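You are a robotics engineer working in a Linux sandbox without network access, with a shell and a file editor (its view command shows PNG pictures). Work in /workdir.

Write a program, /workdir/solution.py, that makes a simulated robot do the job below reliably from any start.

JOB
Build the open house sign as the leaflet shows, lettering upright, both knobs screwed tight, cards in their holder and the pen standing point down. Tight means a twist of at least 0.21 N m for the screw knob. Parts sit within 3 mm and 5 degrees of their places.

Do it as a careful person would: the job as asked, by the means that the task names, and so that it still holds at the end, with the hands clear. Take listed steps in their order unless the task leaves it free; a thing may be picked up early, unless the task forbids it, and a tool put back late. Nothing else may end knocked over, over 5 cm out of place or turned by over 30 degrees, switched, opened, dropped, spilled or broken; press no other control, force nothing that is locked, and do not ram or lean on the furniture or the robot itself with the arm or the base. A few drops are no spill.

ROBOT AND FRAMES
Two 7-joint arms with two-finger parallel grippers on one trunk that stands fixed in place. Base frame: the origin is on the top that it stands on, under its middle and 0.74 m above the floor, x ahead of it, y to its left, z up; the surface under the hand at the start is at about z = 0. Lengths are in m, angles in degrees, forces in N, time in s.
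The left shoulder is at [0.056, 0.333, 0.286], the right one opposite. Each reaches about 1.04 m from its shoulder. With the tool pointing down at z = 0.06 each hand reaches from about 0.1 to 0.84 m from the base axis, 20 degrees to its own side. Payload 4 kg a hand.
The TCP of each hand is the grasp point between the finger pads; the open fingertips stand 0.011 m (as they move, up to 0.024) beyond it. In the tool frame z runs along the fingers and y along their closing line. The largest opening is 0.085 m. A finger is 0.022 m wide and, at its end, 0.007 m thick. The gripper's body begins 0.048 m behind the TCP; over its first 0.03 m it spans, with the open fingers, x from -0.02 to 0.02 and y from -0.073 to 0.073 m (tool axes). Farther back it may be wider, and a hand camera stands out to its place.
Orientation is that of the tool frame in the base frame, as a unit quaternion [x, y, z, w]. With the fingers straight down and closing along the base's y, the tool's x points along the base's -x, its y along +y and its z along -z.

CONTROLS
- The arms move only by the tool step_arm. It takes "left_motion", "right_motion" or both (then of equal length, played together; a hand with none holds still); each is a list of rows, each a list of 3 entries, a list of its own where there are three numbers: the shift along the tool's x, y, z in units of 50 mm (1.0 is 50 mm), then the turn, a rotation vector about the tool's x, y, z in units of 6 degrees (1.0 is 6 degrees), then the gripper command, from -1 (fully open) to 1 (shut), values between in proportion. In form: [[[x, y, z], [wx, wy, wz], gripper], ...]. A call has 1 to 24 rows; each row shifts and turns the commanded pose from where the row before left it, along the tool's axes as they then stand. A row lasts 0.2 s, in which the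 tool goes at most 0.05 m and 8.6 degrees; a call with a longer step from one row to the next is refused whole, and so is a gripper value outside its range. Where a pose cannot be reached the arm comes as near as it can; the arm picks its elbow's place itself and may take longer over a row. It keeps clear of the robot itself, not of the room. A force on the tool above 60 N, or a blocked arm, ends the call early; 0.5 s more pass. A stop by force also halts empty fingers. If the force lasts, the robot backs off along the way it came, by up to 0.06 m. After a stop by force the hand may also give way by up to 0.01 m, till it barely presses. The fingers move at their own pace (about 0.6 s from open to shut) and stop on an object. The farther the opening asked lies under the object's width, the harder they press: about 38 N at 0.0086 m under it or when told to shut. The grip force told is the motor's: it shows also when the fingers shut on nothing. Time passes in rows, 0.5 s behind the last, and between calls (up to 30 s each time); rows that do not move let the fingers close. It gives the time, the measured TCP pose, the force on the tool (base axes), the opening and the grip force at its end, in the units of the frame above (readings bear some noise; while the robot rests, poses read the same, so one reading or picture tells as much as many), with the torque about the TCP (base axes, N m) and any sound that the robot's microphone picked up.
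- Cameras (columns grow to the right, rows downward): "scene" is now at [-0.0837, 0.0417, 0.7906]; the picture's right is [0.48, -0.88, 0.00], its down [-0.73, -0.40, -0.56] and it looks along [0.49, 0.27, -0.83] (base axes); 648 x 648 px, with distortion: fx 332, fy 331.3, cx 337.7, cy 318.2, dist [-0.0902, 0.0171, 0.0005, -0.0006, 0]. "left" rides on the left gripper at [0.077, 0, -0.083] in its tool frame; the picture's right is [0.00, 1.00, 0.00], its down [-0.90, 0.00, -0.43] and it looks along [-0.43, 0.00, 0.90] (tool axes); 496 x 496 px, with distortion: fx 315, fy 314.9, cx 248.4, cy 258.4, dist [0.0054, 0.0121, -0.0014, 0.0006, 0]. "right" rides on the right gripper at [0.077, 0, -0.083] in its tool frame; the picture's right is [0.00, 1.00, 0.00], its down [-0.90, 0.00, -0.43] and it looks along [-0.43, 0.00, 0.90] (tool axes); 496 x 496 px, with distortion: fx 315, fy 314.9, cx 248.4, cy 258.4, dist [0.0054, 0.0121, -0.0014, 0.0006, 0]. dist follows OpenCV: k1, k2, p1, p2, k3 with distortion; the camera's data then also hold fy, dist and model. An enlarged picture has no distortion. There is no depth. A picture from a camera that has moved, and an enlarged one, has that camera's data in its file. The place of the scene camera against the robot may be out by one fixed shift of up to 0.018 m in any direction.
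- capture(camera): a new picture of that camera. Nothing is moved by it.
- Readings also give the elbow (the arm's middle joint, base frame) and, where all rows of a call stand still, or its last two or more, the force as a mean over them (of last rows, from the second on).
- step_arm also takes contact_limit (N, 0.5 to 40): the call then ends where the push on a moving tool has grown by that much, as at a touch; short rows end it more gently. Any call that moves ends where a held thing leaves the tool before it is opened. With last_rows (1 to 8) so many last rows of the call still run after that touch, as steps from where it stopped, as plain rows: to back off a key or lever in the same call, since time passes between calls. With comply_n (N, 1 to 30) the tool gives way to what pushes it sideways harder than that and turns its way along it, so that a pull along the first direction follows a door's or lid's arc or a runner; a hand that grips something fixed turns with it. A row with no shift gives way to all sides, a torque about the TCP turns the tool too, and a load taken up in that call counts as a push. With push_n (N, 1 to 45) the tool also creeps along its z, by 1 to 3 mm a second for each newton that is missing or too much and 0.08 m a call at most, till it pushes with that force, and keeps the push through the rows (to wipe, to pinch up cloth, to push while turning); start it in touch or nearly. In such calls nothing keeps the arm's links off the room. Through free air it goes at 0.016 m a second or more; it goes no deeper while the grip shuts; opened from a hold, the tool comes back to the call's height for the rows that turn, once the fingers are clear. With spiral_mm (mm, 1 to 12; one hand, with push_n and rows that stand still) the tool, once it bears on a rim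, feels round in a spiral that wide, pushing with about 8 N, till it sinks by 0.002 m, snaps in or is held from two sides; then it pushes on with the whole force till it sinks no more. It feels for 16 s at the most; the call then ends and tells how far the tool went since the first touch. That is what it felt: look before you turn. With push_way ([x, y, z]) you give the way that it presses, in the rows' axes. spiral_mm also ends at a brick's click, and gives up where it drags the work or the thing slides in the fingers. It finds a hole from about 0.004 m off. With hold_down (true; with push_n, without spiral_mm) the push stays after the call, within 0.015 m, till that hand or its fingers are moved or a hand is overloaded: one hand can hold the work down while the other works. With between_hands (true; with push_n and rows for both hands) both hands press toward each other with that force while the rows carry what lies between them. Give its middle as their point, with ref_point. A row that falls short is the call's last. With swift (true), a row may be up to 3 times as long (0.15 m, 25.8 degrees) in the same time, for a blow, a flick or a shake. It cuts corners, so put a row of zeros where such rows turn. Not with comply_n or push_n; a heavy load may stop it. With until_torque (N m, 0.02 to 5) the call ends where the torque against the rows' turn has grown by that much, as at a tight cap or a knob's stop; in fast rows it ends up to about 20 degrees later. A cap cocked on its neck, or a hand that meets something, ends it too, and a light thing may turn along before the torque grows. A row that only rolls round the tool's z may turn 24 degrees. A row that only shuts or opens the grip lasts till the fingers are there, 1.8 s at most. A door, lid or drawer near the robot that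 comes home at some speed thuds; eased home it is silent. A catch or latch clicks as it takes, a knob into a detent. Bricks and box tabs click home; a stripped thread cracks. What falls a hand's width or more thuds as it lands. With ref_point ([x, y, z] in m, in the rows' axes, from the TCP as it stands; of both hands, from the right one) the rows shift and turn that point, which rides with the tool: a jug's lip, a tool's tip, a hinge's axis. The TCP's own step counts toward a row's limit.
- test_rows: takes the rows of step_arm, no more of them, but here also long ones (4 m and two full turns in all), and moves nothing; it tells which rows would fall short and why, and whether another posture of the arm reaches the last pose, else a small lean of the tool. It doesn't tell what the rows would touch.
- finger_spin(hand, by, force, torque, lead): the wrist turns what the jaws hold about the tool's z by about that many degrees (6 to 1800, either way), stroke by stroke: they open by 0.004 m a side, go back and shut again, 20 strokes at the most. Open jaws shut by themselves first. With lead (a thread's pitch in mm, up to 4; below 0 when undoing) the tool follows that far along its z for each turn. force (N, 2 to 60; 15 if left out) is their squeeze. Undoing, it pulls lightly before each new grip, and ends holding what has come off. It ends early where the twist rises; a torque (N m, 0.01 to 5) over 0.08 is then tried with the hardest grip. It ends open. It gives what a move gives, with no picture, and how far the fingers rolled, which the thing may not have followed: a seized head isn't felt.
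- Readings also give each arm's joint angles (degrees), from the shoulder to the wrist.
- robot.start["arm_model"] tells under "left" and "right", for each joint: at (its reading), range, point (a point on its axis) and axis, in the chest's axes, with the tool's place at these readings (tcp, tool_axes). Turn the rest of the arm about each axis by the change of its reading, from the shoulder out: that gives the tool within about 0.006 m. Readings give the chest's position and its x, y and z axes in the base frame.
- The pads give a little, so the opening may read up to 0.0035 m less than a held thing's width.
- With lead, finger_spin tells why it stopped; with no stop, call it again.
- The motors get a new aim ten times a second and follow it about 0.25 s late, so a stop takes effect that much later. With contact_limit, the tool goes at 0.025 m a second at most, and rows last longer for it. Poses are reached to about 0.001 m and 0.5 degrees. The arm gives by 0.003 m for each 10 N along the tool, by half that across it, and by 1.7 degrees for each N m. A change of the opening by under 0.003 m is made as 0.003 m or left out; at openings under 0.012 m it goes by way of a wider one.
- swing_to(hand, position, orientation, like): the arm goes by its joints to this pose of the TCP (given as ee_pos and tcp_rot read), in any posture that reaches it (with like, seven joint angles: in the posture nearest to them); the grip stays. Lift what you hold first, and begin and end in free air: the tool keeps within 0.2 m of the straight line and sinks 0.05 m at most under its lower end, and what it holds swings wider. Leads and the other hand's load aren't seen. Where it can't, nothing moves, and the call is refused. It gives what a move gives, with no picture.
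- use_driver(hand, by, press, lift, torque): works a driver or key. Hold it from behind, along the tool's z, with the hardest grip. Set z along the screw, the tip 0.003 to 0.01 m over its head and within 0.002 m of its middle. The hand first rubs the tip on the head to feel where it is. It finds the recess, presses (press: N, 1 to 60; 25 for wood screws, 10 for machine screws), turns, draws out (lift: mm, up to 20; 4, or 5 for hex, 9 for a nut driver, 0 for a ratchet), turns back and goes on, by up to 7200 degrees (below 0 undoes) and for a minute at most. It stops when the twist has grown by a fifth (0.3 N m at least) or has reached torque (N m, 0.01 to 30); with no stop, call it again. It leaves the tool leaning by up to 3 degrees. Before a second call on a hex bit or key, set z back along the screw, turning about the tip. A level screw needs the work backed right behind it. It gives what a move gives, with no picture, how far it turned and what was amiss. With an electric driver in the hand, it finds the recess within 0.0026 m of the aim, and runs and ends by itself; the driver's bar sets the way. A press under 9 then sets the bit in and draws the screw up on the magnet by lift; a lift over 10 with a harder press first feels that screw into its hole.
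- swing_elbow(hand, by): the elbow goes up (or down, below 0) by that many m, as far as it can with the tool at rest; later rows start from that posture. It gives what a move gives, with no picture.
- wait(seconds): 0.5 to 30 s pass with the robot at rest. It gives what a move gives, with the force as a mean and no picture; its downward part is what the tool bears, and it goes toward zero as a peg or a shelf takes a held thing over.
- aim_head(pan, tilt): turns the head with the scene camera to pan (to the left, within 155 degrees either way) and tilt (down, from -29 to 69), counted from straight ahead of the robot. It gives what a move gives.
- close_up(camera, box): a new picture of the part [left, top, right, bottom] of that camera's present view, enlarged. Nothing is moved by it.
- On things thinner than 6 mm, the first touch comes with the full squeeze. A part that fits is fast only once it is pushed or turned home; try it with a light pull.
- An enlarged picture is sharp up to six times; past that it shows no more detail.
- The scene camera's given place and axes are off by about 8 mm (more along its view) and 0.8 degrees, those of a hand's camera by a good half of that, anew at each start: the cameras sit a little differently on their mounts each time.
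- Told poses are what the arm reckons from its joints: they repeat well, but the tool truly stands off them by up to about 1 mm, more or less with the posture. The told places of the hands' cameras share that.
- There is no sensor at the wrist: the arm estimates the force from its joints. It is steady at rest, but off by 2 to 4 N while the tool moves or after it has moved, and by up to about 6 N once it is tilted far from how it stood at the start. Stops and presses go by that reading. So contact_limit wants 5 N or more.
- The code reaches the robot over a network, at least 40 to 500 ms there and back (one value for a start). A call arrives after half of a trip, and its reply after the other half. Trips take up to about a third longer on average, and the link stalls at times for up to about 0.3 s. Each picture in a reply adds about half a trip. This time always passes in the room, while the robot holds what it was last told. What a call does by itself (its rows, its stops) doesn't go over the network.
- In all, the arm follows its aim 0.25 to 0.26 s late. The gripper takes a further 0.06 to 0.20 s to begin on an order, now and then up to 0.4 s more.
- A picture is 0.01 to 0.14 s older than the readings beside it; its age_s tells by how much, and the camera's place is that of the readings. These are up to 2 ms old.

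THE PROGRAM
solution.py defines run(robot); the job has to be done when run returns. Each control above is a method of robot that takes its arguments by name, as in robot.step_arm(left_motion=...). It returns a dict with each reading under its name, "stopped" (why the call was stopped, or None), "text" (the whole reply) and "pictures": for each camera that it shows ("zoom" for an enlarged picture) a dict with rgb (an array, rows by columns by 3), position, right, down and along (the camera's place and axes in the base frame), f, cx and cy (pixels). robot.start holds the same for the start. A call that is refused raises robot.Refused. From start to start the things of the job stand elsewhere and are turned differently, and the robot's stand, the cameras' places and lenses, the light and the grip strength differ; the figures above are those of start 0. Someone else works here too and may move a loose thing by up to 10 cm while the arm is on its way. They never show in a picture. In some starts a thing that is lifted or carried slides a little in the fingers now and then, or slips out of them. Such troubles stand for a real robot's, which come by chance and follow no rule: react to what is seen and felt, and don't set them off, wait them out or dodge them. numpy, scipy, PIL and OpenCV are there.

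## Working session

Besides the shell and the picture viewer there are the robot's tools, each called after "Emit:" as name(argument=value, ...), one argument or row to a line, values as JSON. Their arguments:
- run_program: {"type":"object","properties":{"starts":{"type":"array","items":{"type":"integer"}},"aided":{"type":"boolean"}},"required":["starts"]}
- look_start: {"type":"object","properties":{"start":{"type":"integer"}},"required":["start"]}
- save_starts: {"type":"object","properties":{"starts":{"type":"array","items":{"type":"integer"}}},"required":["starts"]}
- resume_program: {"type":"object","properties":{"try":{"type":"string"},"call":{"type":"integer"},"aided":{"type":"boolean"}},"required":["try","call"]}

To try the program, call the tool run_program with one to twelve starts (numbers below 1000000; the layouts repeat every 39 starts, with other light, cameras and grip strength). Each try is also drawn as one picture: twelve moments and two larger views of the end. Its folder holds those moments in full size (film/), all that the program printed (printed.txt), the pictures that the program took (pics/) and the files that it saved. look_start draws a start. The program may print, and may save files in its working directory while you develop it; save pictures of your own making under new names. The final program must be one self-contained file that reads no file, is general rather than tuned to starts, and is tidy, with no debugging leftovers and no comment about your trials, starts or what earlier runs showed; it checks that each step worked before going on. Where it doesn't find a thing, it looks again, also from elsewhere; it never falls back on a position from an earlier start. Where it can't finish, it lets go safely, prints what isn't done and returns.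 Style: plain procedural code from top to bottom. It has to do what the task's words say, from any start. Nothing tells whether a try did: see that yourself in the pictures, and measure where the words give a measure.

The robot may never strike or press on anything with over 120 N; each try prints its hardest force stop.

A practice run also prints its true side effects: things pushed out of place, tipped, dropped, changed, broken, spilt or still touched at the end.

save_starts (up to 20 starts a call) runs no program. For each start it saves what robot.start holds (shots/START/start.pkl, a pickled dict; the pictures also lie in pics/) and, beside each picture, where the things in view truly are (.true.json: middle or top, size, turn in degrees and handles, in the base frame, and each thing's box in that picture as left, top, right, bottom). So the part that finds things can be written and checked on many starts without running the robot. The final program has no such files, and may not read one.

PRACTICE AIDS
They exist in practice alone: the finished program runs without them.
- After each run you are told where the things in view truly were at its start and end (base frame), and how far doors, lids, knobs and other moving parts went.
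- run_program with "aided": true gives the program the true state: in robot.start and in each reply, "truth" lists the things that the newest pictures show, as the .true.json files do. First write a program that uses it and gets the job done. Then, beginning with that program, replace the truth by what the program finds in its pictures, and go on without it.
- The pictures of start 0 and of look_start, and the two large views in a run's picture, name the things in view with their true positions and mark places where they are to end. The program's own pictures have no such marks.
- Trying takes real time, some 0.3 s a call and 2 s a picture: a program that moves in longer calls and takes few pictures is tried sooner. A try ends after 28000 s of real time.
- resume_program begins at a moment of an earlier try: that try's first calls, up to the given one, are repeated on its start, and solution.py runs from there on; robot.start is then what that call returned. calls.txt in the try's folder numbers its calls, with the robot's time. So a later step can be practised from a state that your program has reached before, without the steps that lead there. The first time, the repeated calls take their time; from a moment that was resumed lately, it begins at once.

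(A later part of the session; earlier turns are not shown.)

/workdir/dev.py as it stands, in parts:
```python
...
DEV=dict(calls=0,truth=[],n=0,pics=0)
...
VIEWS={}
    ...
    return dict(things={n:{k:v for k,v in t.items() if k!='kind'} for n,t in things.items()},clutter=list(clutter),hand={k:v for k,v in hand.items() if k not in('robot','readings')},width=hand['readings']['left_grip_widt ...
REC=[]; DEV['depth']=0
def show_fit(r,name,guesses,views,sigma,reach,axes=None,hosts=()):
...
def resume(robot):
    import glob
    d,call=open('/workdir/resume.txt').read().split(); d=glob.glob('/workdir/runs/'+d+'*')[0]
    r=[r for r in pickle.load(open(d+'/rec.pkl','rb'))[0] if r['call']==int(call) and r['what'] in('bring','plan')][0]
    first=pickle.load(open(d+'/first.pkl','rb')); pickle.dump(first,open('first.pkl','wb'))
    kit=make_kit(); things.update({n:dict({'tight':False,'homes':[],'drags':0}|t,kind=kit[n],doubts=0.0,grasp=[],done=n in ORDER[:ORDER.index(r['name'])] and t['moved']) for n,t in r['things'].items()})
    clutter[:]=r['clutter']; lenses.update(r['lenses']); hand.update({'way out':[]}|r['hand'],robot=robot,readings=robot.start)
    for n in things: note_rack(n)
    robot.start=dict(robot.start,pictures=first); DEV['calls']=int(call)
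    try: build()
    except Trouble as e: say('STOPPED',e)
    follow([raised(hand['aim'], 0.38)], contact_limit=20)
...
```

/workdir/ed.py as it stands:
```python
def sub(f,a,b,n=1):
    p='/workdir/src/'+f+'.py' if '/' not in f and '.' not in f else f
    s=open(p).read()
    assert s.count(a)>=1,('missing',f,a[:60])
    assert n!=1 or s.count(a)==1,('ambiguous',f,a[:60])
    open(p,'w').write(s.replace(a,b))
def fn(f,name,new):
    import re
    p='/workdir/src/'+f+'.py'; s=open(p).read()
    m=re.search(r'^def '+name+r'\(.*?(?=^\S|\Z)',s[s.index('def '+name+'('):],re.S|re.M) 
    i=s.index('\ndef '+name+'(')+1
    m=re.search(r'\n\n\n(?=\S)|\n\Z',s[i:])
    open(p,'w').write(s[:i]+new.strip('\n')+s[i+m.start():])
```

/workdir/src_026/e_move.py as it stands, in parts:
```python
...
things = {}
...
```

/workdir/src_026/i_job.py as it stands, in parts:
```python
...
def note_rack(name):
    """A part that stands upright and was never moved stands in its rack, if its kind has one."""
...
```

Emit:
run_program(
  starts=[78,79,80,85,90,93,94,98,103,105,106,111],
  aided=true,
)

```text
start 78: the program crashed; ended at 1476 s after 578 calls; force stops 0; side effects: none; picture: runs/026_start78/film.png
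truly, at the start (base frame, m): grooved post middle [0.405, 0.69, 0.101], turned -90.0 degrees; grooved post middle [0.405, 0.6, 0.101], turned 90.0 degrees; green sign strip middle [0.275, 0.645, 0.023], turned -90.0 degrees; red sign panel middle [0.34, 0.645, 0.051], turned -90.0 degrees; blue sign strip middle [0.21, 0.645, 0.023], turned -90.0 degrees; cap rail middle [0.38, 0.39, 0.025], turned -90.0 degrees; card holder middle [0.152, 0.119, 0.02], turned 154.0 degrees; business card pack middle [0.378, 0.061, 0.034], turned -50.0 degrees; guest pen middle [0.375, 0.155, 0.072], turned -90.0 degrees; screw knob middle [0.292, 0.249, 0.023], turned 74.0 degrees; screw knob middle [0.382, 0.207, 0.023], turned 139.0 degrees; studio microphone middle [0.4, -0.188, 0.069], turned -90.0 degrees; sign leaflet middle [0.588, 0.439, 0.133], turned -94.0 degrees; white lead middle [0.312, -0.203, 0.003]; sign parts board middle [0.305, 0.39, 0.017], turned -90.0 degrees; sign base middle [0.245, 0.39, 0.021], turned -90.0 degrees
truly, at the end (base frame, m): grooved post middle [0.28, 0.488, 0.109], turned -93.0 degrees; grooved post middle [0.28, 0.292, 0.109], turned 87.0 degrees; green sign strip middle [0.28, 0.389, 0.049], turned -90.0 degrees; red sign panel middle [0.28, 0.39, 0.107], turned -90.0 degrees; blue sign strip middle [0.28, 0.389, 0.165], turned -90.0 degrees; cap rail middle [0.279, 0.389, 0.187], turned -90.0 degrees; card holder middle [0.215, 0.431, 0.041], turned -90.0 degrees; business card pack middle [0.216, 0.43, 0.057], turned 90.0 degrees; guest pen middle [0.215, 0.314, 0.08], turned -113.0 degrees; screw knob middle [0.28, 0.488, 0.21], turned 121.0 degrees; screw knob middle [0.28, 0.292, 0.21], turned -140.0 degrees; wiring chart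 middle [0.629, -0.5, 0.188], turned -90.0 degrees; sign base middle [0.245, 0.39, 0.021], turned -90.0 degrees; sign parts board middle [0.305, 0.39, 0.017], turned -90.0 degrees; desk camera middle [0.4, -0.313, 0.051], turned -90.0 degrees
Traceback (most recent call last):
  File "solution.py", line 2123, in run
    pickle.dump((REC,VIEWS),open('rec.pkl','wb')); say('END cpu %.0f pics %d'%(time.process_time(),DEV['pics']))
    ~~~~~~~~~~~^^^^^^^^^^^^^^^^^^^^^^^^^^^^^^^^^^
_pickle.PicklingError: Can't pickle <function shifted at 0x7f5ebcea3420>: import of module '<run_path>' failed

start 79: the program crashed; ended at 2963 s after 1646 calls; force stops 0; side effects: none; picture: runs/026_start79/film.png
truly, at the start (base frame, m): grooved post middle [0.455, 0.74, 0.101], turned -90.0 degrees; grooved post middle [0.455, 0.65, 0.101], turned 90.0 degrees; green sign strip middle [0.325, 0.695, 0.023], turned -90.0 degrees; red sign panel middle [0.39, 0.695, 0.051], turned -90.0 degrees; blue sign strip middle [0.26, 0.695, 0.023], turned -90.0 degrees; cap rail middle [0.43, 0.44, 0.025], turned -90.0 degrees; card holder middle [0.207, 0.175, 0.021], turned -19.0 degrees; business card pack middle [0.384, 0.081, 0.034], turned 83.0 degrees; guest pen middle [0.425, 0.205, 0.072], turned -90.0 degrees; screw knob middle [0.152, 0.335, 0.015], turned -147.0 degrees; screw knob middle [0.532, 0.254, 0.019], turned -3.0 degrees; studio microphone middle [0.45, -0.138, 0.069], turned -90.0 degrees; white lead middle [0.362, -0.153, 0.003]; blue lead middle [0.296, -0.153, 0.003]; red lead middle [0.23, -0.153, 0.003]; desk camera middle [0.45, -0.263, 0.051], turned -90.0 degrees
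truly, at the end (base frame, m): grooved post middle [0.33, 0.538, 0.109], turned -94.0 degrees; red sign panel middle [0.33, 0.439, 0.107], turned -90.0 degrees; blue sign strip middle [0.33, 0.439, 0.165], turned -90.0 degrees; cap rail middle [0.33, 0.439, 0.187], turned -90.0 degrees; business card pack middle [0.264, 0.481, 0.057], turned -91.0 degrees; guest pen middle [0.426, 0.207, 0.072], turned -89.0 degrees; screw knob middle [0.33, 0.538, 0.21], turned 28.0 degrees; studio microphone middle [0.45, -0.138, 0.069], turned -90.0 degrees; desk camera middle [0.45, -0.263, 0.051], turned -90.0 degrees; wiring chart middle [0.679, -0.45, 0.188], turned -90.0 degrees; white lead middle [0.362, -0.153, 0.003]; blue lead middle [0.296, -0.153, 0.003]; white plug middle [0.379, -0.272, 0.006], turned -180.0 degrees; white plug middle [0.345, -0.272, 0.006], turned 180.0 degrees; blue plug middle [0.313, -0.272, 0.006], turned 180.0 degrees; red lead middle [0.23, -0.153, 0.003]
Traceback (most recent call last):
  File "solution.py", line 2123, in run
    pickle.dump((REC,VIEWS),open('rec.pkl','wb')); say('END cpu %.0f pics %d'%(time.process_time(),DEV['pics']))
    ~~~~~~~~~~~^^^^^^^^^^^^^^^^^^^^^^^^^^^^^^^^^^
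_pickle.PicklingError: Can't pickle <function shifted at 0x7f094d013420>: import of module '<run_path>' failed

start 80: the program crashed; ended at 1351 s after 613 calls; force stops 0; side effects: none; picture: runs/026_start80/film.png
truly, at the start (base frame, m): grooved post middle [0.455, 0.64, 0.101], turned -90.0 degrees; grooved post middle [0.455, 0.55, 0.101], turned 90.0 degrees; green sign strip middle [0.325, 0.595, 0.023], turned -90.0 degrees; red sign panel middle [0.39, 0.595, 0.051], turned -90.0 degrees; blue sign strip middle [0.26, 0.595, 0.023], turned -90.0 degrees; cap rail middle [0.43, 0.34, 0.025], turned -90.0 degrees; card holder middle [0.22, 0.017, 0.022], turned 33.0 degrees; business card pack middle [0.531, 0.064, 0.007], turned 81.0 degrees; guest pen middle [0.425, 0.105, 0.072], turned -90.0 degrees; screw knob middle [0.295, 0.139, 0.023], turned 106.0 degrees; screw knob middle [0.376, 0.16, 0.023], turned -146.0 degrees; studio microphone middle [0.45, -0.238, 0.069], turned -90.0 degrees; sign base middle [0.295, 0.34, 0.021], turned -90.0 degrees; sign parts board middle [0.355, 0.34, 0.017], turned -90.0 degrees; white lead middle [0.362, -0.253, 0.003]; blue lead middle [0.296, -0.253, 0.003]
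truly, at the end (base frame, m): grooved post middle [0.33, 0.437, 0.109], turned -94.0 degrees; grooved post middle [0.328, 0.241, 0.109], turned 86.0 degrees; green sign strip middle [0.329, 0.338, 0.049], turned -90.0 degrees; red sign panel middle [0.329, 0.34, 0.107], turned -90.0 degrees; blue sign strip middle [0.329, 0.339, 0.165], turned -90.0 degrees; cap rail middle [0.33, 0.34, 0.187], turned -91.0 degrees; card holder middle [0.264, 0.379, 0.041], turned 89.0 degrees; business card pack middle [0.265, 0.378, 0.057], turned 90.0 degrees; guest pen middle [0.264, 0.265, 0.08], turned -137.0 degrees; screw knob middle [0.33, 0.437, 0.21], turned -131.0 degrees; screw knob middle [0.328, 0.241, 0.21], turned -47.0 degrees; wiring chart middle [0.678, -0.55, 0.188], turned -90.0 degrees; sign base middle [0.294, 0.34, 0.021], turned -91.0 degrees; sign parts board middle [0.355, 0.34, 0.017], turned -90.0 degrees; desk camera middle [0.45, -0.363, 0.051], turned -90.0 degrees
Traceback (most recent call last):
  File "solution.py", line 2123, in run
    pickle.dump((REC,VIEWS),open('rec.pkl','wb')); say('END cpu %.0f pics %d'%(time.process_time(),DEV['pics']))
    ~~~~~~~~~~~^^^^^^^^^^^^^^^^^^^^^^^^^^^^^^^^^^
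_pickle.PicklingError: Can't pickle <function shifted at 0x7f1e73513420>: import of module '<run_path>' failed

start 85: the program crashed; ended at 1235 s after 568 calls; force stops 0; side effects: none; picture: runs/026_start85/film.png
truly, at the start (base frame, m): grooved post middle [0.455, 0.69, 0.101], turned -90.0 degrees; grooved post middle [0.455, 0.6, 0.101], turned 90.0 degrees; green sign strip middle [0.325, 0.645, 0.023], turned -90.0 degrees; red sign panel middle [0.39, 0.645, 0.051], turned -90.0 degrees; blue sign strip middle [0.26, 0.645, 0.023], turned -90.0 degrees; cap rail middle [0.43, 0.39, 0.025], turned -90.0 degrees; card holder middle [0.207, 0.004, 0.014], turned 148.0 degrees; business card pack middle [0.34, 0.105, 0.034], turned -90.0 degrees; guest pen middle [0.425, 0.155, 0.072], turned -90.0 degrees; screw knob middle [0.229, 0.169, 0.023], turned -148.0 degrees; screw knob middle [0.44, 0.237, 0.023], turned 60.0 degrees; studio microphone middle [0.45, -0.188, 0.069], turned -90.0 degrees; white lead middle [0.362, -0.203, 0.003]; blue lead middle [0.296, -0.203, 0.003]; red lead middle [0.23, -0.203, 0.003]
truly, at the end (base frame, m): grooved post middle [0.33, 0.488, 0.109], turned -94.0 degrees; grooved post middle [0.33, 0.292, 0.109], turned 88.0 degrees; green sign strip middle [0.33, 0.389, 0.049], turned -90.0 degrees; red sign panel middle [0.33, 0.39, 0.107], turned -90.0 degrees; blue sign strip middle [0.33, 0.39, 0.165], turned -90.0 degrees; cap rail middle [0.329, 0.389, 0.187], turned -90.0 degrees; card holder middle [0.264, 0.43, 0.041], turned -90.0 degrees; business card pack middle [0.263, 0.431, 0.057], turned 90.0 degrees; guest pen middle [0.264, 0.315, 0.08], turned -88.0 degrees; screw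 knob middle [0.33, 0.292, 0.21], turned -4.0 degrees; screw knob middle [0.33, 0.488, 0.21], turned 66.0 degrees; wiring chart middle [0.679, -0.5, 0.188], turned -90.0 degrees; sign base middle [0.295, 0.39, 0.021], turned -90.0 degrees; sign parts board middle [0.355, 0.39, 0.017], turned -90.0 degrees; desk camera middle [0.45, -0.313, 0.051], turned -90.0 degrees
Traceback (most recent call last):
  File "solution.py", line 2123, in run
    pickle.dump((REC,VIEWS),open('rec.pkl','wb')); say('END cpu %.0f pics %d'%(time.process_time(),DEV['pics']))
    ~~~~~~~~~~~^^^^^^^^^^^^^^^^^^^^^^^^^^^^^^^^^^
_pickle.PicklingError: Can't pickle <function shifted at 0x7f2aedf7f420>: import of module '<run_path>' failed

start 90: the program crashed; ended at 505 s after 279 calls; force stops 0; side effects: none; picture: runs/026_start90/film.png
truly, at the start (base frame, m): grooved post middle [0.455, 0.64, 0.101], turned -90.0 degrees; grooved post middle [0.455, 0.55, 0.101], turned 90.0 degrees; green sign strip middle [0.325, 0.595, 0.023], turned -90.0 degrees; red sign panel middle [0.39, 0.595, 0.051], turned -90.0 degrees; blue sign strip middle [0.26, 0.595, 0.023], turned -90.0 degrees; cap rail middle [0.43, 0.34, 0.025], turned -90.0 degrees; card holder middle [0.194, 0.027, 0.019], turned 130.0 degrees; business card pack middle [0.427, 0.022, 0.034], turned -107.0 degrees; guest pen middle [0.425, 0.105, 0.072], turned -90.0 degrees; screw knob middle [0.177, 0.187, 0.015], turned 75.0 degrees; screw knob middle [0.517, 0.403, 0.018], turned 29.0 degrees; sign parts board middle [0.355, 0.34, 0.017], turned -90.0 degrees; sign base middle [0.295, 0.34, 0.021], turned -90.0 degrees; sign leaflet middle [0.65, 0.369, 0.133], turned -88.0 degrees; studio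 microphone middle [0.45, -0.238, 0.069], turned -90.0 degrees; white lead middle [0.362, -0.253, 0.003]
truly, at the end (base frame, m): grooved post middle [0.33, 0.443, 0.109], turned 0.0 degrees; grooved post middle [0.33, 0.237, 0.109], turned 90.0 degrees; green sign strip middle [0.331, 0.338, 0.071], turned -90.0 degrees; red sign panel middle [0.39, 0.595, 0.051], turned -90.0 degrees; blue sign strip middle [0.26, 0.595, 0.023], turned -90.0 degrees; cap rail middle [0.43, 0.34, 0.025], turned -90.0 degrees; card holder middle [0.194, 0.027, 0.019], turned 130.0 degrees; business card pack middle [0.427, 0.022, 0.034], turned -107.0 degrees; guest pen middle [0.425, 0.105, 0.072], turned -90.0 degrees; screw knob middle [0.456, 0.18, 0.027], turned 54.0 degrees; screw knob middle [0.269, 0.053, 0.027], turned 34.0 degrees; wiring chart middle [0.678, -0.55, 0.188], turned -90.0 degrees; sign base middle [0.295, 0.34, 0.021], turned -90.0 degrees; sign parts board middle [0.355, 0.34, 0.017], turned -90.0 degrees; desk camera middle [0.45, -0.363, 0.051], turned -90.0 degrees; sign leaflet middle [0.65, 0.369, 0.133], turned -88.0 degrees
Traceback (most recent call last):
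  File "solution.py", line 2123, in run
    pickle.dump((REC,VIEWS),open('rec.pkl','wb')); say('END cpu %.0f pics %d'%(time.process_time(),DEV['pics']))
    ~~~~~~~~~~~^^^^^^^^^^^^^^^^^^^^^^^^^^^^^^^^^^
_pickle.PicklingError: Can't pickle <function shifted at 0x7f6ebd9e7420>: import of module '<run_path>' failed

start 93: the program crashed; ended at 1218 s after 558 calls; force stops 0; side effects: none; picture: runs/026_start93/film.png
truly, at the start (base frame, m): grooved post middle [0.455, 0.74, 0.101], turned -90.0 degrees; grooved post middle [0.455, 0.65, 0.101], turned 90.0 degrees; green sign strip middle [0.325, 0.695, 0.023], turned -90.0 degrees; red sign panel middle [0.39, 0.695, 0.051], turned -90.0 degrees; blue sign strip middle [0.26, 0.695, 0.023], turned -90.0 degrees; cap rail middle [0.43, 0.44, 0.025], turned -90.0 degrees; card holder middle [0.19, 0.093, 0.018], turned 129.0 degrees; business card pack middle [0.427, 0.045, 0.012], turned 35.0 degrees; guest pen middle [0.425, 0.205, 0.072], turned -90.0 degrees; screw knob middle [0.315, 0.088, 0.023], turned -90.0 degrees; screw knob middle [0.532, 0.375, 0.015], turned 51.0 degrees; studio microphone middle [0.45, -0.138, 0.069], turned -90.0 degrees; white lead middle [0.362, -0.153, 0.003]; blue lead middle [0.296, -0.153, 0.003]; red lead middle [0.23, -0.153, 0.003]; sign base middle [0.295, 0.44, 0.021], turned -90.0 degrees
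truly, at the end (base frame, m): grooved post middle [0.33, 0.538, 0.109], turned -93.0 degrees; grooved post middle [0.33, 0.342, 0.109], turned 87.0 degrees; green sign strip middle [0.33, 0.439, 0.049], turned -90.0 degrees; red sign panel middle [0.33, 0.439, 0.107], turned -90.0 degrees; blue sign strip middle [0.33, 0.439, 0.165], turned -90.0 degrees; cap rail middle [0.33, 0.441, 0.187], turned -90.0 degrees; card holder middle [0.264, 0.479, 0.041], turned -90.0 degrees; business card pack middle [0.264, 0.479, 0.057], turned 90.0 degrees; guest pen middle [0.264, 0.364, 0.08], turned -85.0 degrees; screw knob middle [0.33, 0.342, 0.21], turned -1.0 degrees; screw knob middle [0.33, 0.537, 0.21], turned -93.0 degrees; wiring chart middle [0.679, -0.45, 0.188], turned -90.0 degrees; sign base middle [0.295, 0.44, 0.021], turned -90.0 degrees; sign parts board middle [0.355, 0.44, 0.017], turned -90.0 degrees
Traceback (most recent call last):
  File "solution.py", line 2123, in run
    pickle.dump((REC,VIEWS),open('rec.pkl','wb')); say('END cpu %.0f pics %d'%(time.process_time(),DEV['pics']))
    ~~~~~~~~~~~^^^^^^^^^^^^^^^^^^^^^^^^^^^^^^^^^^
_pickle.PicklingError: Can't pickle <function shifted at 0x7f5878d3f420>: import of module '<run_path>' failed

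start 94: the program crashed; ended at 1253 s after 563 calls; force stops 0; side effects: none; picture: runs/026_start94/film.png
truly, at the start (base frame, m): grooved post middle [0.455, 0.74, 0.101], turned -90.0 degrees; grooved post middle [0.455, 0.65, 0.101], turned 90.0 degrees; green sign strip middle [0.325, 0.695, 0.023], turned -90.0 degrees; red sign panel middle [0.39, 0.695, 0.051], turned -90.0 degrees; blue sign strip middle [0.26, 0.695, 0.023], turned -90.0 degrees; cap rail middle [0.43, 0.44, 0.025], turned -90.0 degrees; card holder middle [0.209, 0.109, 0.021], turned 73.0 degrees; business card pack middle [0.378, 0.115, 0.034], turned 61.0 degrees; guest pen middle [0.425, 0.205, 0.072], turned -90.0 degrees; screw knob middle [0.182, 0.23, 0.015], turned 25.0 degrees; screw knob middle [0.513, 0.297, 0.016], turned -41.0 degrees; studio microphone middle [0.45, -0.138, 0.069], turned -90.0 degrees; white lead middle [0.362, -0.153, 0.003]; blue lead middle [0.296, -0.153, 0.003]; red lead middle [0.23, -0.153, 0.003]; desk camera middle [0.45, -0.262, 0.051], turned -90.0 degrees
truly, at the end (base frame, m): grooved post middle [0.33, 0.537, 0.109], turned -93.0 degrees; grooved post middle [0.33, 0.342, 0.109], turned 87.0 degrees; green sign strip middle [0.33, 0.439, 0.049], turned -90.0 degrees; red sign panel middle [0.33, 0.44, 0.107], turned -90.0 degrees; blue sign strip middle [0.33, 0.439, 0.165], turned -90.0 degrees; cap rail middle [0.329, 0.44, 0.187], turned -90.0 degrees; card holder middle [0.264, 0.479, 0.041], turned -90.0 degrees; business card pack middle [0.265, 0.479, 0.057], turned -90.0 degrees; guest pen middle [0.265, 0.365, 0.08], turned -84.0 degrees; screw knob middle [0.33, 0.537, 0.211], turned 42.0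 degrees; screw knob middle [0.33, 0.342, 0.21], turned -111.0 degrees; wiring chart middle [0.679, -0.45, 0.188], turned -90.0 degrees; sign base middle [0.295, 0.44, 0.021], turned -90.0 degrees; sign parts board middle [0.355, 0.44, 0.017], turned -90.0 degrees
Traceback (most recent call last):
  File "solution.py", line 2123, in run
    pickle.dump((REC,VIEWS),open('rec.pkl','wb')); say('END cpu %.0f pics %d'%(time.process_time(),DEV['pics']))
    ~~~~~~~~~~~^^^^^^^^^^^^^^^^^^^^^^^^^^^^^^^^^^
_pickle.PicklingError: Can't pickle <function shifted at 0x7fb278637420>: import of module '<run_path>' failed

start 98: the program crashed; ended at 1336 s after 519 calls; force stops 0; side effects: none; picture: runs/026_start98/film.png
truly, at the start (base frame, m): grooved post middle [0.455, 0.74, 0.101], turned -90.0 degrees; grooved post middle [0.455, 0.65, 0.101], turned 90.0 degrees; green sign strip middle [0.325, 0.695, 0.023], turned -90.0 degrees; red sign panel middle [0.39, 0.695, 0.051], turned -90.0 degrees; blue sign strip middle [0.26, 0.695, 0.023], turned -90.0 degrees; cap rail middle [0.43, 0.44, 0.025], turned -90.0 degrees; card holder middle [0.224, 0.203, 0.022], turned 159.0 degrees; business card pack middle [0.395, 0.042, 0.026], turned 177.0 degrees; guest pen middle [0.425, 0.205, 0.072], turned -90.0 degrees; screw knob middle [0.221, 0.596, 0.023], turned -102.0 degrees; screw knob middle [0.544, 0.5, 0.015], turned -166.0 degrees; studio microphone middle [0.45, -0.138, 0.069], turned -90.0 degrees; white lead middle [0.362, -0.153, 0.003]; blue lead middle [0.296, -0.153, 0.003]; red lead middle [0.23, -0.153, 0.003]; desk camera middle [0.45, -0.263, 0.051], turned -90.0 degrees
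truly, at the end (base frame, m): grooved post middle [0.33, 0.538, 0.109], turned -93.0 degrees; grooved post middle [0.33, 0.342, 0.109], turned 87.0 degrees; green sign strip middle [0.33, 0.441, 0.049], turned -90.0 degrees; red sign panel middle [0.33, 0.44, 0.107], turned -90.0 degrees; blue sign strip middle [0.33, 0.44, 0.165], turned -90.0 degrees; cap rail middle [0.329, 0.44, 0.187], turned -90.0 degrees; card holder middle [0.264, 0.48, 0.041], turned -90.0 degrees; business card pack middle [0.264, 0.48, 0.057], turned -90.0 degrees; guest pen middle [0.265, 0.365, 0.08], turned -97.0 degrees; screw knob middle [0.33, 0.537, 0.211], turned 63.0 degrees; screw knob middle [0.33, 0.342, 0.21], turned 146.0 degrees; wiring chart middle [0.679, -0.45, 0.188], turned -90.0 degrees; sign base middle [0.295, 0.44, 0.021], turned -90.0 degrees; sign parts board middle [0.355, 0.44, 0.017], turned -90.0 degrees
Traceback (most recent call last):
  File "solution.py", line 2123, in run
    pickle.dump((REC,VIEWS),open('rec.pkl','wb')); say('END cpu %.0f pics %d'%(time.process_time(),DEV['pics']))
    ~~~~~~~~~~~^^^^^^^^^^^^^^^^^^^^^^^^^^^^^^^^^^
_pickle.PicklingError: Can't pickle <function shifted at 0x7f8c7a4e3420>: import of module '<run_path>' failed

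start 103: the program crashed; ended at 1193 s after 539 calls; force stops 0; side effects: none; picture: runs/026_start103/film.png
truly, at the start (base frame, m): grooved post middle [0.405, 0.69, 0.101], turned -90.0 degrees; grooved post middle [0.405, 0.6, 0.101], turned 90.0 degrees; green sign strip middle [0.275, 0.645, 0.023], turned -90.0 degrees; red sign panel middle [0.34, 0.645, 0.051], turned -90.0 degrees; blue sign strip middle [0.21, 0.645, 0.023], turned -90.0 degrees; cap rail middle [0.38, 0.39, 0.025], turned -90.0 degrees; card holder middle [0.189, 0.142, 0.022], turned -54.0 degrees; business card pack middle [0.299, 0.02, 0.032], turned 63.0 degrees; guest pen middle [0.375, 0.155, 0.072], turned -90.0 degrees; screw knob middle [0.219, 0.236, 0.023], turned 109.0 degrees; screw knob middle [0.316, 0.17, 0.023], turned -108.0 degrees; studio microphone middle [0.4, -0.188, 0.069], turned -90.0 degrees; sign leaflet middle [0.564, 0.262, 0.133], turned -88.0 degrees; white lead middle [0.312, -0.203, 0.003]; blue lead middle [0.246, -0.203, 0.003]
truly, at the end (base frame, m): grooved post middle [0.28, 0.488, 0.109], turned -93.0 degrees; grooved post middle [0.28, 0.292, 0.109], turned 87.0 degrees; green sign strip middle [0.28, 0.39, 0.049], turned -90.0 degrees; red sign panel middle [0.28, 0.389, 0.107], turned -90.0 degrees; blue sign strip middle [0.28, 0.389, 0.165], turned -90.0 degrees; cap rail middle [0.28, 0.39, 0.187], turned -90.0 degrees; card holder middle [0.214, 0.43, 0.041], turned 90.0 degrees; business card pack middle [0.214, 0.43, 0.057], turned 90.0 degrees; guest pen middle [0.215, 0.314, 0.08], turned -114.0 degrees; screw knob middle [0.28, 0.488, 0.21], turned 87.0 degrees; screw knob middle [0.28, 0.292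, 0.21], turned -66.0 degrees; wiring chart middle [0.629, -0.5, 0.188], turned -90.0 degrees; sign base middle [0.245, 0.39, 0.021], turned -90.0 degrees; sign parts board middle [0.305, 0.39, 0.017], turned -90.0 degrees; desk camera middle [0.4, -0.313, 0.051], turned -90.0 degrees
Traceback (most recent call last):
  File "solution.py", line 2123, in run
    pickle.dump((REC,VIEWS),open('rec.pkl','wb')); say('END cpu %.0f pics %d'%(time.process_time(),DEV['pics']))
    ~~~~~~~~~~~^^^^^^^^^^^^^^^^^^^^^^^^^^^^^^^^^^
_pickle.PicklingError: Can't pickle <function shifted at 0x7fa0484a3420>: import of module '<run_path>' failed

start 105: the program crashed; ended at 1681 s after 714 calls; force stops 0; side effects: none; picture: runs/026_start105/film.png
truly, at the start (base frame, m): grooved post middle [0.405, 0.69, 0.101], turned -90.0 degrees; grooved post middle [0.405, 0.6, 0.101], turned 90.0 degrees; green sign strip middle [0.275, 0.645, 0.023], turned -90.0 degrees; red sign panel middle [0.34, 0.645, 0.051], turned -90.0 degrees; blue sign strip middle [0.21, 0.645, 0.023], turned -90.0 degrees; cap rail middle [0.38, 0.39, 0.025], turned -90.0 degrees; card holder middle [0.042, 0.144, 0.014], turned 54.0 degrees; business card pack middle [0.323, 0.046, 0.034], turned 68.0 degrees; guest pen middle [0.375, 0.155, 0.072], turned -90.0 degrees; screw knob middle [0.128, 0.224, 0.015], turned -158.0 degrees; screw knob middle [0.459, 0.373, 0.016], turned -48.0 degrees; studio microphone middle [0.4, -0.188, 0.069], turned -90.0 degrees; white lead middle [0.312, -0.203, 0.003]; blue lead middle [0.246, -0.203, 0.003]; sign base middle [0.245, 0.39, 0.021], turned -90.0 degrees; sign parts board middle [0.305, 0.39, 0.017], turned -90.0 degrees
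truly, at the end (base frame, m): grooved post middle [0.28, 0.488, 0.109], turned -93.0 degrees; grooved post middle [0.28, 0.292, 0.109], turned 87.0 degrees; green sign strip middle [0.28, 0.39, 0.049], turned -90.0 degrees; red sign panel middle [0.28, 0.39, 0.107], turned -90.0 degrees; blue sign strip middle [0.28, 0.389, 0.165], turned -90.0 degrees; cap rail middle [0.28, 0.39, 0.187], turned -90.0 degrees; card holder middle [0.215, 0.429, 0.041], turned 90.0 degrees; business card pack middle [0.215, 0.429, 0.057], turned -90.0 degrees; guest pen middle [0.215, 0.314, 0.08], turned -108.0 degrees; screw knob middle [0.28, 0.488, 0.21], turned -19.0 degrees; screw knob middle [0.28, 0.292, 0.21], turned 3.0 degrees; wiring chart middle [0.629, -0.5, 0.188], turned -90.0 degrees; sign base middle [0.245, 0.39, 0.021], turned -90.0 degrees; sign parts board middle [0.305, 0.39, 0.017], turned -90.0 degrees
Traceback (most recent call last):
  File "solution.py", line 2123, in run
    pickle.dump((REC,VIEWS),open('rec.pkl','wb')); say('END cpu %.0f pics %d'%(time.process_time(),DEV['pics']))
    ~~~~~~~~~~~^^^^^^^^^^^^^^^^^^^^^^^^^^^^^^^^^^
_pickle.PicklingError: Can't pickle <function shifted at 0x7f9a494a3420>: import of module '<run_path>' failed

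start 106: the program crashed; ended at 685 s after 336 calls; force stops 0; side effects: none; picture: runs/026_start106/film.png
truly, at the start (base frame, m): grooved post middle [0.405, 0.64, 0.101], turned -90.0 degrees; grooved post middle [0.405, 0.55, 0.101], turned 90.0 degrees; green sign strip middle [0.275, 0.595, 0.023], turned -90.0 degrees; red sign panel middle [0.34, 0.595, 0.051], turned -90.0 degrees; blue sign strip middle [0.21, 0.595, 0.023], turned -90.0 degrees; cap rail middle [0.38, 0.34, 0.025], turned -90.0 degrees; card holder middle [0.034, 0.11, 0.014], turned 21.0 degrees; business card pack middle [0.433, 0.08, 0.034], turned -105.0 degrees; guest pen middle [0.375, 0.105, 0.072], turned -90.0 degrees; screw knob middle [0.235, 0.134, 0.023], turned -177.0 degrees; screw knob middle [0.498, 0.205, 0.015], turned 14.0 degrees; sign leaflet middle [0.607, 0.256, 0.133], turned -91.0 degrees; studio microphone middle [0.4, -0.238, 0.069], turned -90.0 degrees; sign base middle [0.245, 0.34, 0.021], turned -90.0 degrees; sign parts board middle [0.305, 0.34, 0.017], turned -90.0 degrees; white lead middle [0.312, -0.253, 0.003]
truly, at the end (base frame, m): grooved post middle [0.28, 0.438, 0.109], turned -90.0 degrees; grooved post middle [0.28, 0.242, 0.109], turned 90.0 degrees; green sign strip middle [0.28, 0.341, 0.049], turned -90.0 degrees; red sign panel middle [0.34, 0.595, 0.051], turned -90.0 degrees; blue sign strip middle [0.21, 0.595, 0.023], turned -90.0 degrees; cap rail middle [0.38, 0.34, 0.025], turned -90.0 degrees; card holder middle [0.034, 0.11, 0.014], turned 21.0 degrees; business card pack middle [0.433, 0.08, 0.034], turned -105.0 degrees; guest pen middle [0.375, 0.105, 0.072], turned -90.0 degrees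; screw knob middle [0.22, 0.021, 0.027], turned 36.0 degrees; screw knob middle [0.364, 0.02, 0.027], turned 167.0 degrees; wiring chart middle [0.628, -0.55, 0.188], turned -90.0 degrees; sign base middle [0.245, 0.34, 0.021], turned -90.0 degrees; sign parts board middle [0.305, 0.34, 0.017], turned -90.0 degrees; sign leaflet middle [0.607, 0.256, 0.133], turned -91.0 degrees; desk camera middle [0.4, -0.363, 0.051], turned -90.0 degrees
Traceback (most recent call last):
  File "solution.py", line 2123, in run
    pickle.dump((REC,VIEWS),open('rec.pkl','wb')); say('END cpu %.0f pics %d'%(time.process_time(),DEV['pics']))
    ~~~~~~~~~~~^^^^^^^^^^^^^^^^^^^^^^^^^^^^^^^^^^
_pickle.PicklingError: Can't pickle <function shifted at 0x7f63274d3420>: import of module '<run_path>' failed

start 111: the program crashed; ended at 1423 s after 571 calls; force stops 0; side effects: none; picture: runs/026_start111/film.png
truly, at the start (base frame, m): grooved post middle [0.455, 0.74, 0.101], turned -90.0 degrees; grooved post middle [0.455, 0.65, 0.101], turned 90.0 degrees; green sign strip middle [0.325, 0.695, 0.023], turned -90.0 degrees; red sign panel middle [0.39, 0.695, 0.051], turned -90.0 degrees; blue sign strip middle [0.26, 0.695, 0.023], turned -90.0 degrees; cap rail middle [0.43, 0.44, 0.025], turned -90.0 degrees; card holder middle [0.239, 0.104, 0.022], turned 89.0 degrees; business card pack middle [0.354, 0.045, 0.007], turned 8.0 degrees; guest pen middle [0.425, 0.205, 0.072], turned -90.0 degrees; screw knob middle [0.173, 0.37, 0.015], turned 37.0 degrees; screw knob middle [0.443, 0.263, 0.023], turned 101.0 degrees; studio microphone middle [0.45, -0.138, 0.069], turned -90.0 degrees; white lead middle [0.362, -0.153, 0.003]; blue lead middle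 [0.296, -0.153, 0.003]; red lead middle [0.23, -0.153, 0.003]; desk camera middle [0.45, -0.263, 0.051], turned -90.0 degrees
truly, at the end (base frame, m): grooved post middle [0.33, 0.538, 0.109], turned -93.0 degrees; grooved post middle [0.33, 0.342, 0.109], turned 87.0 degrees; green sign strip middle [0.33, 0.44, 0.049], turned -90.0 degrees; red sign panel middle [0.33, 0.44, 0.107], turned -89.0 degrees; blue sign strip middle [0.33, 0.439, 0.165], turned -90.0 degrees; cap rail middle [0.329, 0.44, 0.187], turned -90.0 degrees; card holder middle [0.264, 0.48, 0.041], turned -90.0 degrees; business card pack middle [0.264, 0.481, 0.057], turned -90.0 degrees; guest pen middle [0.264, 0.365, 0.08], turned -83.0 degrees; screw knob middle [0.33, 0.538, 0.21], turned 40.0 degrees; screw knob middle [0.33, 0.342, 0.21], turned -139.0 degrees; wiring chart middle [0.679, -0.45, 0.188], turned -90.0 degrees; sign base middle [0.295, 0.44, 0.021], turned -90.0 degrees; sign parts board middle [0.355, 0.44, 0.017], turned -90.0 degrees
Traceback (most recent call last):
  File "solution.py", line 2123, in run
    pickle.dump((REC,VIEWS),open('rec.pkl','wb')); say('END cpu %.0f pics %d'%(time.process_time(),DEV['pics']))
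    ~~~~~~~~~~~^^^^^^^^^^^^^^^^^^^^^^^^^^^^^^^^^^
_pickle.PicklingError: Can't pickle <function shifted at 0x7fbb5fd57420>: import of module '<run_path>' failed
```

```bash
cd /workdir && python - <<'E'
from ed import *
sub('dev.py',"pickle.dump((REC,VIEWS),open('rec.pkl','wb'))","pickle.dump((plain(REC),VIEWS),open('rec.pkl','wb'))")
sub('dev.py',"REC=[]; DEV['depth']=0","""def plain(x):
    if isinstance(x,dict): return {k:plain(v) for k,v in x.items() if k!='go'}
    return [plain(v) for v in x] if isinstance(x,list) else x
REC=[]; DEV['depth']=0""")
sub('dev.py',"    for n in things: note_rack(n)\n","    for n in things: note_rack(n); things[n]['goals']=[]; things[n]['homes']=[dict(h,go=shifted) for h in things[n]['homes']]\n")
E
python sm.py 26 | cut -c1-200
```

```text
026_start103 [] picks 15 lowerings 17 OK worst 1.0mm 3deg

026_start111 [] picks 16 lowerings 18 OK worst 1.4mm 3deg

026_start105 [] picks 21 lowerings 20 OK worst 1.0mm 3deg
    412 771.5 stop: step_arm stopped in row 2 (left hand): the held thing left the tool; the commanded pose is now the measured one F [0.9, -1.6, -1.2] w 
    413 774.3 TROUBLE in move : the arm was stopped: stopped in row 2 (left hand): the held thing left the tool; the commanded pose is now the measured on
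    495 914.9 stop: step_arm stopped in row 3 (left hand): the held thing left the tool; the commanded pose is now the measured one F [-0.3, -1.4, -0.6] w
    496 917.8 TROUBLE in move : the arm was stopped: stopped in row 3 (left hand): the held thing left the tool; the commanded pose is now the measured on
    550 1193.2 stop: step_arm stopped in row 11 (left hand): the held thing left the tool; the commanded pose is now the measured one F [0.6, -1.4, -1.0] 
    550 1193.2 SOUND ['thud']
    551 1197.5 TROUBLE in move : the arm was stopped: stopped in row 11 (left hand): the held thing left the tool; the commanded pose is now the measured 
026_start78 [] picks 15 lowerings 18 OK worst 1.7mm 3deg

026_start98 [] picks 14 lowerings 16 OK worst 1.4mm 3deg

026_start80 [] picks 18 lowerings 18 OK worst 2.2mm 4deg
    101 204.2 stop: step_arm stopped in row 3 (left hand): the held thing left the tool; the commanded pose is now the measured one F [0.4, -0.4, 0.1] w 0
    102 206.6 TROUBLE in move : the arm was stopped: stopped in row 3 (left hand): the held thing left the tool; the commanded pose is now the measured on
    361 571.6 stop: step_arm stopped in row 3 (left hand): the held thing left the tool; the commanded pose is now the measured one F [0.6, -1.1, 0.1] w 0
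    362 574.0 TROUBLE in move : the arm was stopped: stopped in row 3 (left hand): the held thing left the tool; the commanded pose is now the measured on
026_start94 [] picks 16 lowerings 18 OK worst 1.4mm 3deg

026_start85 [] picks 16 lowerings 18 OK worst 2.2mm 4deg

026_start93 [] picks 15 lowerings 18 OK worst 1.4mm 3deg

026_start79 [] picks 15 lowerings 17 (no truth)
    502 1150.2 stop: step_arm stopped in row 5 (left hand): the held thing left the tool; the commanded pose is now the measured one F [-3.5, -1.1, 1.2] w
    502 1150.2 SOUND ['thud']
    503 1152.7 TROUBLE in move : the arm was stopped: stopped in row 5 (left hand): the held thing left the tool; the commanded pose is now the measured o
    639 1363.3 TROUBLE in locate : the pen was not found
    728 1508.6 TROUBLE in locate : the pen was not found
    823 1652.6 TROUBLE in locate : the pen was not found
    919 1804.8 TROUBLE in locate : the pen was not found
    ... 9 more
    1643 2957.2 PRINT Stopped: the pen is not in its place. Not in place: pen.
026_start106 [] picks 7 lowerings 7 BAD red sign panel 268mm 0deg; blue sign strip 300mm 0deg; cap rail 190mm 0deg; screw knob 293mm 0deg worst 1.0mm 0deg
    322 640.8 TROUBLE in plan_move : there is no way to grip the green strip
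    322 640.8 TROUBLE in plan_drag : there is no way to grip the green strip
    332 663.6 TROUBLE in plan_move : there is no way to grip the green strip
    332 663.6 TROUBLE in plan_drag : there is no way to grip the green strip
    333 677.9 PRINT Stopped: there is no way to grip the green strip. Not in place: green strip, red panel, blue strip, rail, first knob, second knob, hol
026_start90 [] picks 6 lowerings 7 BAD grooved post 5mm 3deg; grooved post 5mm 90deg; green sign strip 22mm 14deg; red sign panel 268mm 0deg worst 0.0mm 0deg
    212 382.2 TROUBLE in put : the green strip has slid too far in the fingers
    260 461.6 TROUBLE in put : the green strip has slid too far in the fingers
    272 481.5 TROUBLE in bring : the green strip is not in its place
    272 481.5 PRINT Stopped: the green strip is not in its place. Not in place: green strip, red panel, blue strip, rail, first knob, second knob, holder,
```

```bash
cd /workdir && ./lg 026_start90 140 280 | cut -c1-150 | head -120
```

```text
141 278.2 stop: step_arm contact F [-1.5, -1.0, 2.1] w 0.02
142 281.5 lowered short 0.1 feel [0. 0. 0.] off [0.15 0.23] (0.330 0.438 0.164 lean 0 cam 90) F [-1.5, -1.4, 1.7]
143 282.6 grip 0.029 -> 0.0292 0.1
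147 285.7 fit first post pic 146 n 1 sh 0.73 p 0.92 (0.3303 0.4379 0.1092 y-90.3 t0.1) err[ 0.3 -0.1 0.2] T[y0 t0] 
147 285.7 in place first post [-0.3 0.2 0.2 0. 0.1 -0.4]
147 285.7 === bring second post
155 297.1 fit second post pic 151 n 1 sh 0.75 p 0.87 (0.4553 0.5499 0.1010 y90.1 t0.0) err[ 0.3 -0.1 -0. ] T[y90 t0] 
155 297.1 plan second post cost 0.2 tool (0.455 0.550 0.156 lean 0 cam 0) grasp [ 0. 0. 130.] w20 to [0.331, 0.242, 0.034] t0 0.0s
158 303.4 fit second post pic 158 n 1 sh 0.84 p 0.93 (0.4547 0.5500 0.1010 y90.5 t0.0) err[-0.3 -0. -0. ] T[y90 t0] 
158 303.4 plan second post cost -3.9 tool (0.455 0.550 0.156 lean 0 cam 0) grasp [ 0. 0. 130.] w20 to [0.331, 0.242, 0.034] t0 0.0s
162 309.7 grip 0.000 -> 0.0200 26.8
170 319.0 fit second post pic 169 n 1 sh 0.68 p 0.74 (0.3309 0.2411 0.1459 y90.1 t0.9) err[0.9 0.1 3.9] T[y90 t0] amiss 0.21
170 319.0 load moved [ 0.5 0.6 -0.8 0.3 0.3 -0.1] host shift [-0.1 0.3 -0.1 0. 0. 0. ] w 0.02
173 322.9 stop: step_arm contact F [-3.2, -0.2, 1.2] w 0.02
174 326.1 lowered short -0.1 feel [0. 0. 0.] off [0.48 0.42] (0.330 0.242 0.163 lean 0 cam -0) F [-2.9, -0.2, 0.9]
175 327.2 grip 0.029 -> 0.0292 0.1
179 330.3 fit second post pic 178 n 1 sh 0.88 p 0.95 (0.3303 0.2414 0.1093 y90.2 t0.0) err[ 0.3 -0.6 0.3] T[y90 t0] 
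179 330.3 in place second post [-0.4 -0.6 0.3 0. 0. 0.1]
179 330.3 === bring green strip
188 345.4 fit green strip pic 183 n 21 sh 0.86 p 0.84 (0.3249 0.5945 0.0230 y90.0 t0.0) err[-0.1 -0.5 0. ] T[y-90 t0] 
188 345.4 plan green strip cost 5.8 tool (0.325 0.589 0.050 lean 9 cam 90) grasp [ 0. -6. 42.] w6 to [0.33, 0.34, 0.034] t0 0.1s
191 353.5 fit green strip pic 191 n 1 sh 0.87 p 0.82 (0.3249 0.5951 0.0230 y90.2 t0.0) err[-0.1 0.1 0. ] T[y-90 t0] 
191 353.5 plan green strip cost 1.7 tool (0.325 0.589 0.050 lean 9 cam 90) grasp [ 0. -6. 42.] w6 to [0.33, 0.34, 0.034] t0 0.1s
195 359.6 grip 0.000 -> 0.0060 25.6
202 367.4 fit green strip pic 201 n 1 sh 0.58 p 0.87 (0.3309 0.3522 0.2317 y90.0 t0.1) err[-0.1 12.2 1.7] T[y-90 t1] amiss 0.26
202 367.4 load moved [ 0. 0.2 -1. 0.1 0.1 0.2] host shift [-0.2 -0.3 -0.1 0. 0. -0.1] w 0.006
208 374.8 fit green strip pic 207 n 1 sh 0.74 p 0.80 (0.3296 0.3407 0.1826 y89.8 t9.0) err[-0.4 -0.3 0.6] T[y-90 t10] 
208 374.8 load moved [-2.6 -0.1 -0.5 -0.1 8.4 0.1] host shift [0. 0. 0. 0. 0. 0.] w 0.006
208 374.8 lowered short 167.0 feel [0. 0. 0.] off [-0.34 4.31] (0.330 0.334 0.207 lean 9 cam 90) F [-1.5, -1.7, 4.4]
212 382.2 fit green strip pic 211 n 1 sh 0.60 p 0.86 (0.3289 0.3474 0.2324 y89.9 t9.2) err[-0.1 7.4 2.4] T[y-90 t9] amiss 0.26
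212 382.2 load moved [-0.4 -0. -0.3 -0. 0.6 -0. ] host shift [-0. -0.1 -0. 0. 0. -0.2] w 0.006
212 382.2 TROUBLE in put : the green strip has slid too far in the fingers
214 390.0 PRINT the green strip has slid too far in the fingers; trying again
220 397.0 fit green strip pic 219 n 1 sh 0.82 p 0.92 (0.3240 0.5953 0.0499 y90.4 t0.3) err[-0. 0.3 0.9] T[y-90 t1] 
220 397.0 load moved [ 0.3 0.1 0.3 0. -0. -0.1] host shift [0. 0. 0. 0. 0. 0.] w 0.006
223 400.2 stop: step_arm contact F [-2.3, 0.5, 2.1] w 0.006
224 403.2 lowered short 1.1 feel [0. 0. 0.] off [-0.11 0.63] (0.325 0.592 0.050 lean 0 cam 90) F [-2.1, 0.1, 1.7]
225 404.8 grip 0.015 -> 0.0148 0.1
229 407.5 fit green strip pic 228 n 21 sh 0.79 p 0.75 (0.3237 0.6347 0.0360 y90.3 t0.8) err[-1.3 40.7 13. ] T[y-90 t0] 
234 418.2 fit base pic 233 n 1 sh 0.78 p 0.88 (0.2954 0.3399 0.0210 y90.2 t0.0) err[ 0.4 -0.1 0. ] T[y-90 t0] 
234 418.2 NOT IN PLACE green strip [ -5.3 255. -26. 0. 0. 0.2]
234 418.2 plan green strip cost 6.7 tool (0.325 0.601 0.050 lean 9 cam -90) grasp [ 0. 6. 42.] w6 to [0.33, 0.34, 0.034] t0 0.1s
239 428.7 fit green strip pic 239 n 1 sh 0.88 p 0.94 (0.3241 0.5945 0.0230 y90.4 t0.0) err[-0.9 0.5 0. ] T[y-90 t0] 
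239 428.7 plan green strip cost 2.1 tool (0.324 0.601 0.050 lean 9 cam -90) grasp [ 0. 6. 42.] w6 to [0.33, 0.34, 0.034] t0 0.1s
243 434.8 grip 0.000 -> 0.0060 26.0
250 442.6 fit green strip pic 249 n 1 sh 0.58 p 0.81 (0.3300 0.3435 0.2313 y89.7 t0.5) err[-0. 4.5 1.3] T[y-90 t1] amiss 0.24
250 442.6 load moved [-0.3 0.2 -1.2 0.1 -0. 0.3] host shift [ 0. 0.2 -0. 0. -0. -0. ] w 0.006
256 454.4 fit green strip pic 255 n 1 sh 0.80 p 0.71 (0.3297 0.3378 0.1828 y90.2 t10.4) err[-0.3 -2.2 1.8] T[y-90 t10] 
256 454.4 load moved [ 5.9 -0. -0.9 -0.5 -9.9 -0.2] host shift [0. 0. 0. 0. 0. 0.] w 0.006
256 454.4 lowered short 167.0 feel [0. 0. 0.] off [-0.05 1.07] (0.330 0.344 0.207 lean 9 cam -90) F [-1.4, 1.5, 5.8]
260 461.6 fit green strip pic 259 n 1 sh 0.57 p 0.81 (0.3295 0.3423 0.2286 y90.4 t10.4) err[-0.5 2.3 2.6] T[y-90 t10] amiss 0.24
260 461.6 load moved [-0.1 0.1 0.6 0. -0.2 -0.1] host shift [-0.3 0.1 -0.1 0. 0. -0. ] w 0.006
260 461.6 TROUBLE in put : the green strip has slid too far in the fingers
262 469.3 PRINT the green strip has slid too far in the fingers; trying again
263 470.5 PRINT the green strip cannot be put down as it is held; trying again
264 471.8 PRINT the green strip cannot be put down as it is held; trying again
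265 473.0 PRINT the green strip cannot be put down as it is held; trying again
266 474.2 PRINT the green strip cannot be put down as it is held; trying again
267 475.4 PRINT the green strip cannot be put down as it is held; trying again
268 476.6 PRINT the green strip cannot be put down as it is held; trying again
269 477.9 PRINT the green strip cannot be put down as it is held; trying again
270 479.1 PRINT the green strip cannot be put down as it is held; trying again
271 480.3 PRINT the green strip cannot be put down as it is held; trying again
272 481.5 PRINT the green strip cannot be put down as it is held; trying again
272 481.5 TROUBLE in bring : the green strip is not in its place
272 481.5 PRINT Stopped: the green strip is not in its place. Not in place: green strip, red panel, blue strip, rail, first knob, second knob, holder,
274 482.7 stop: step_arm contact F [-2.9, -1.5, 1.2] w 0.006
276 492.4 grip 0.015 -> 0.0148 0.0
```

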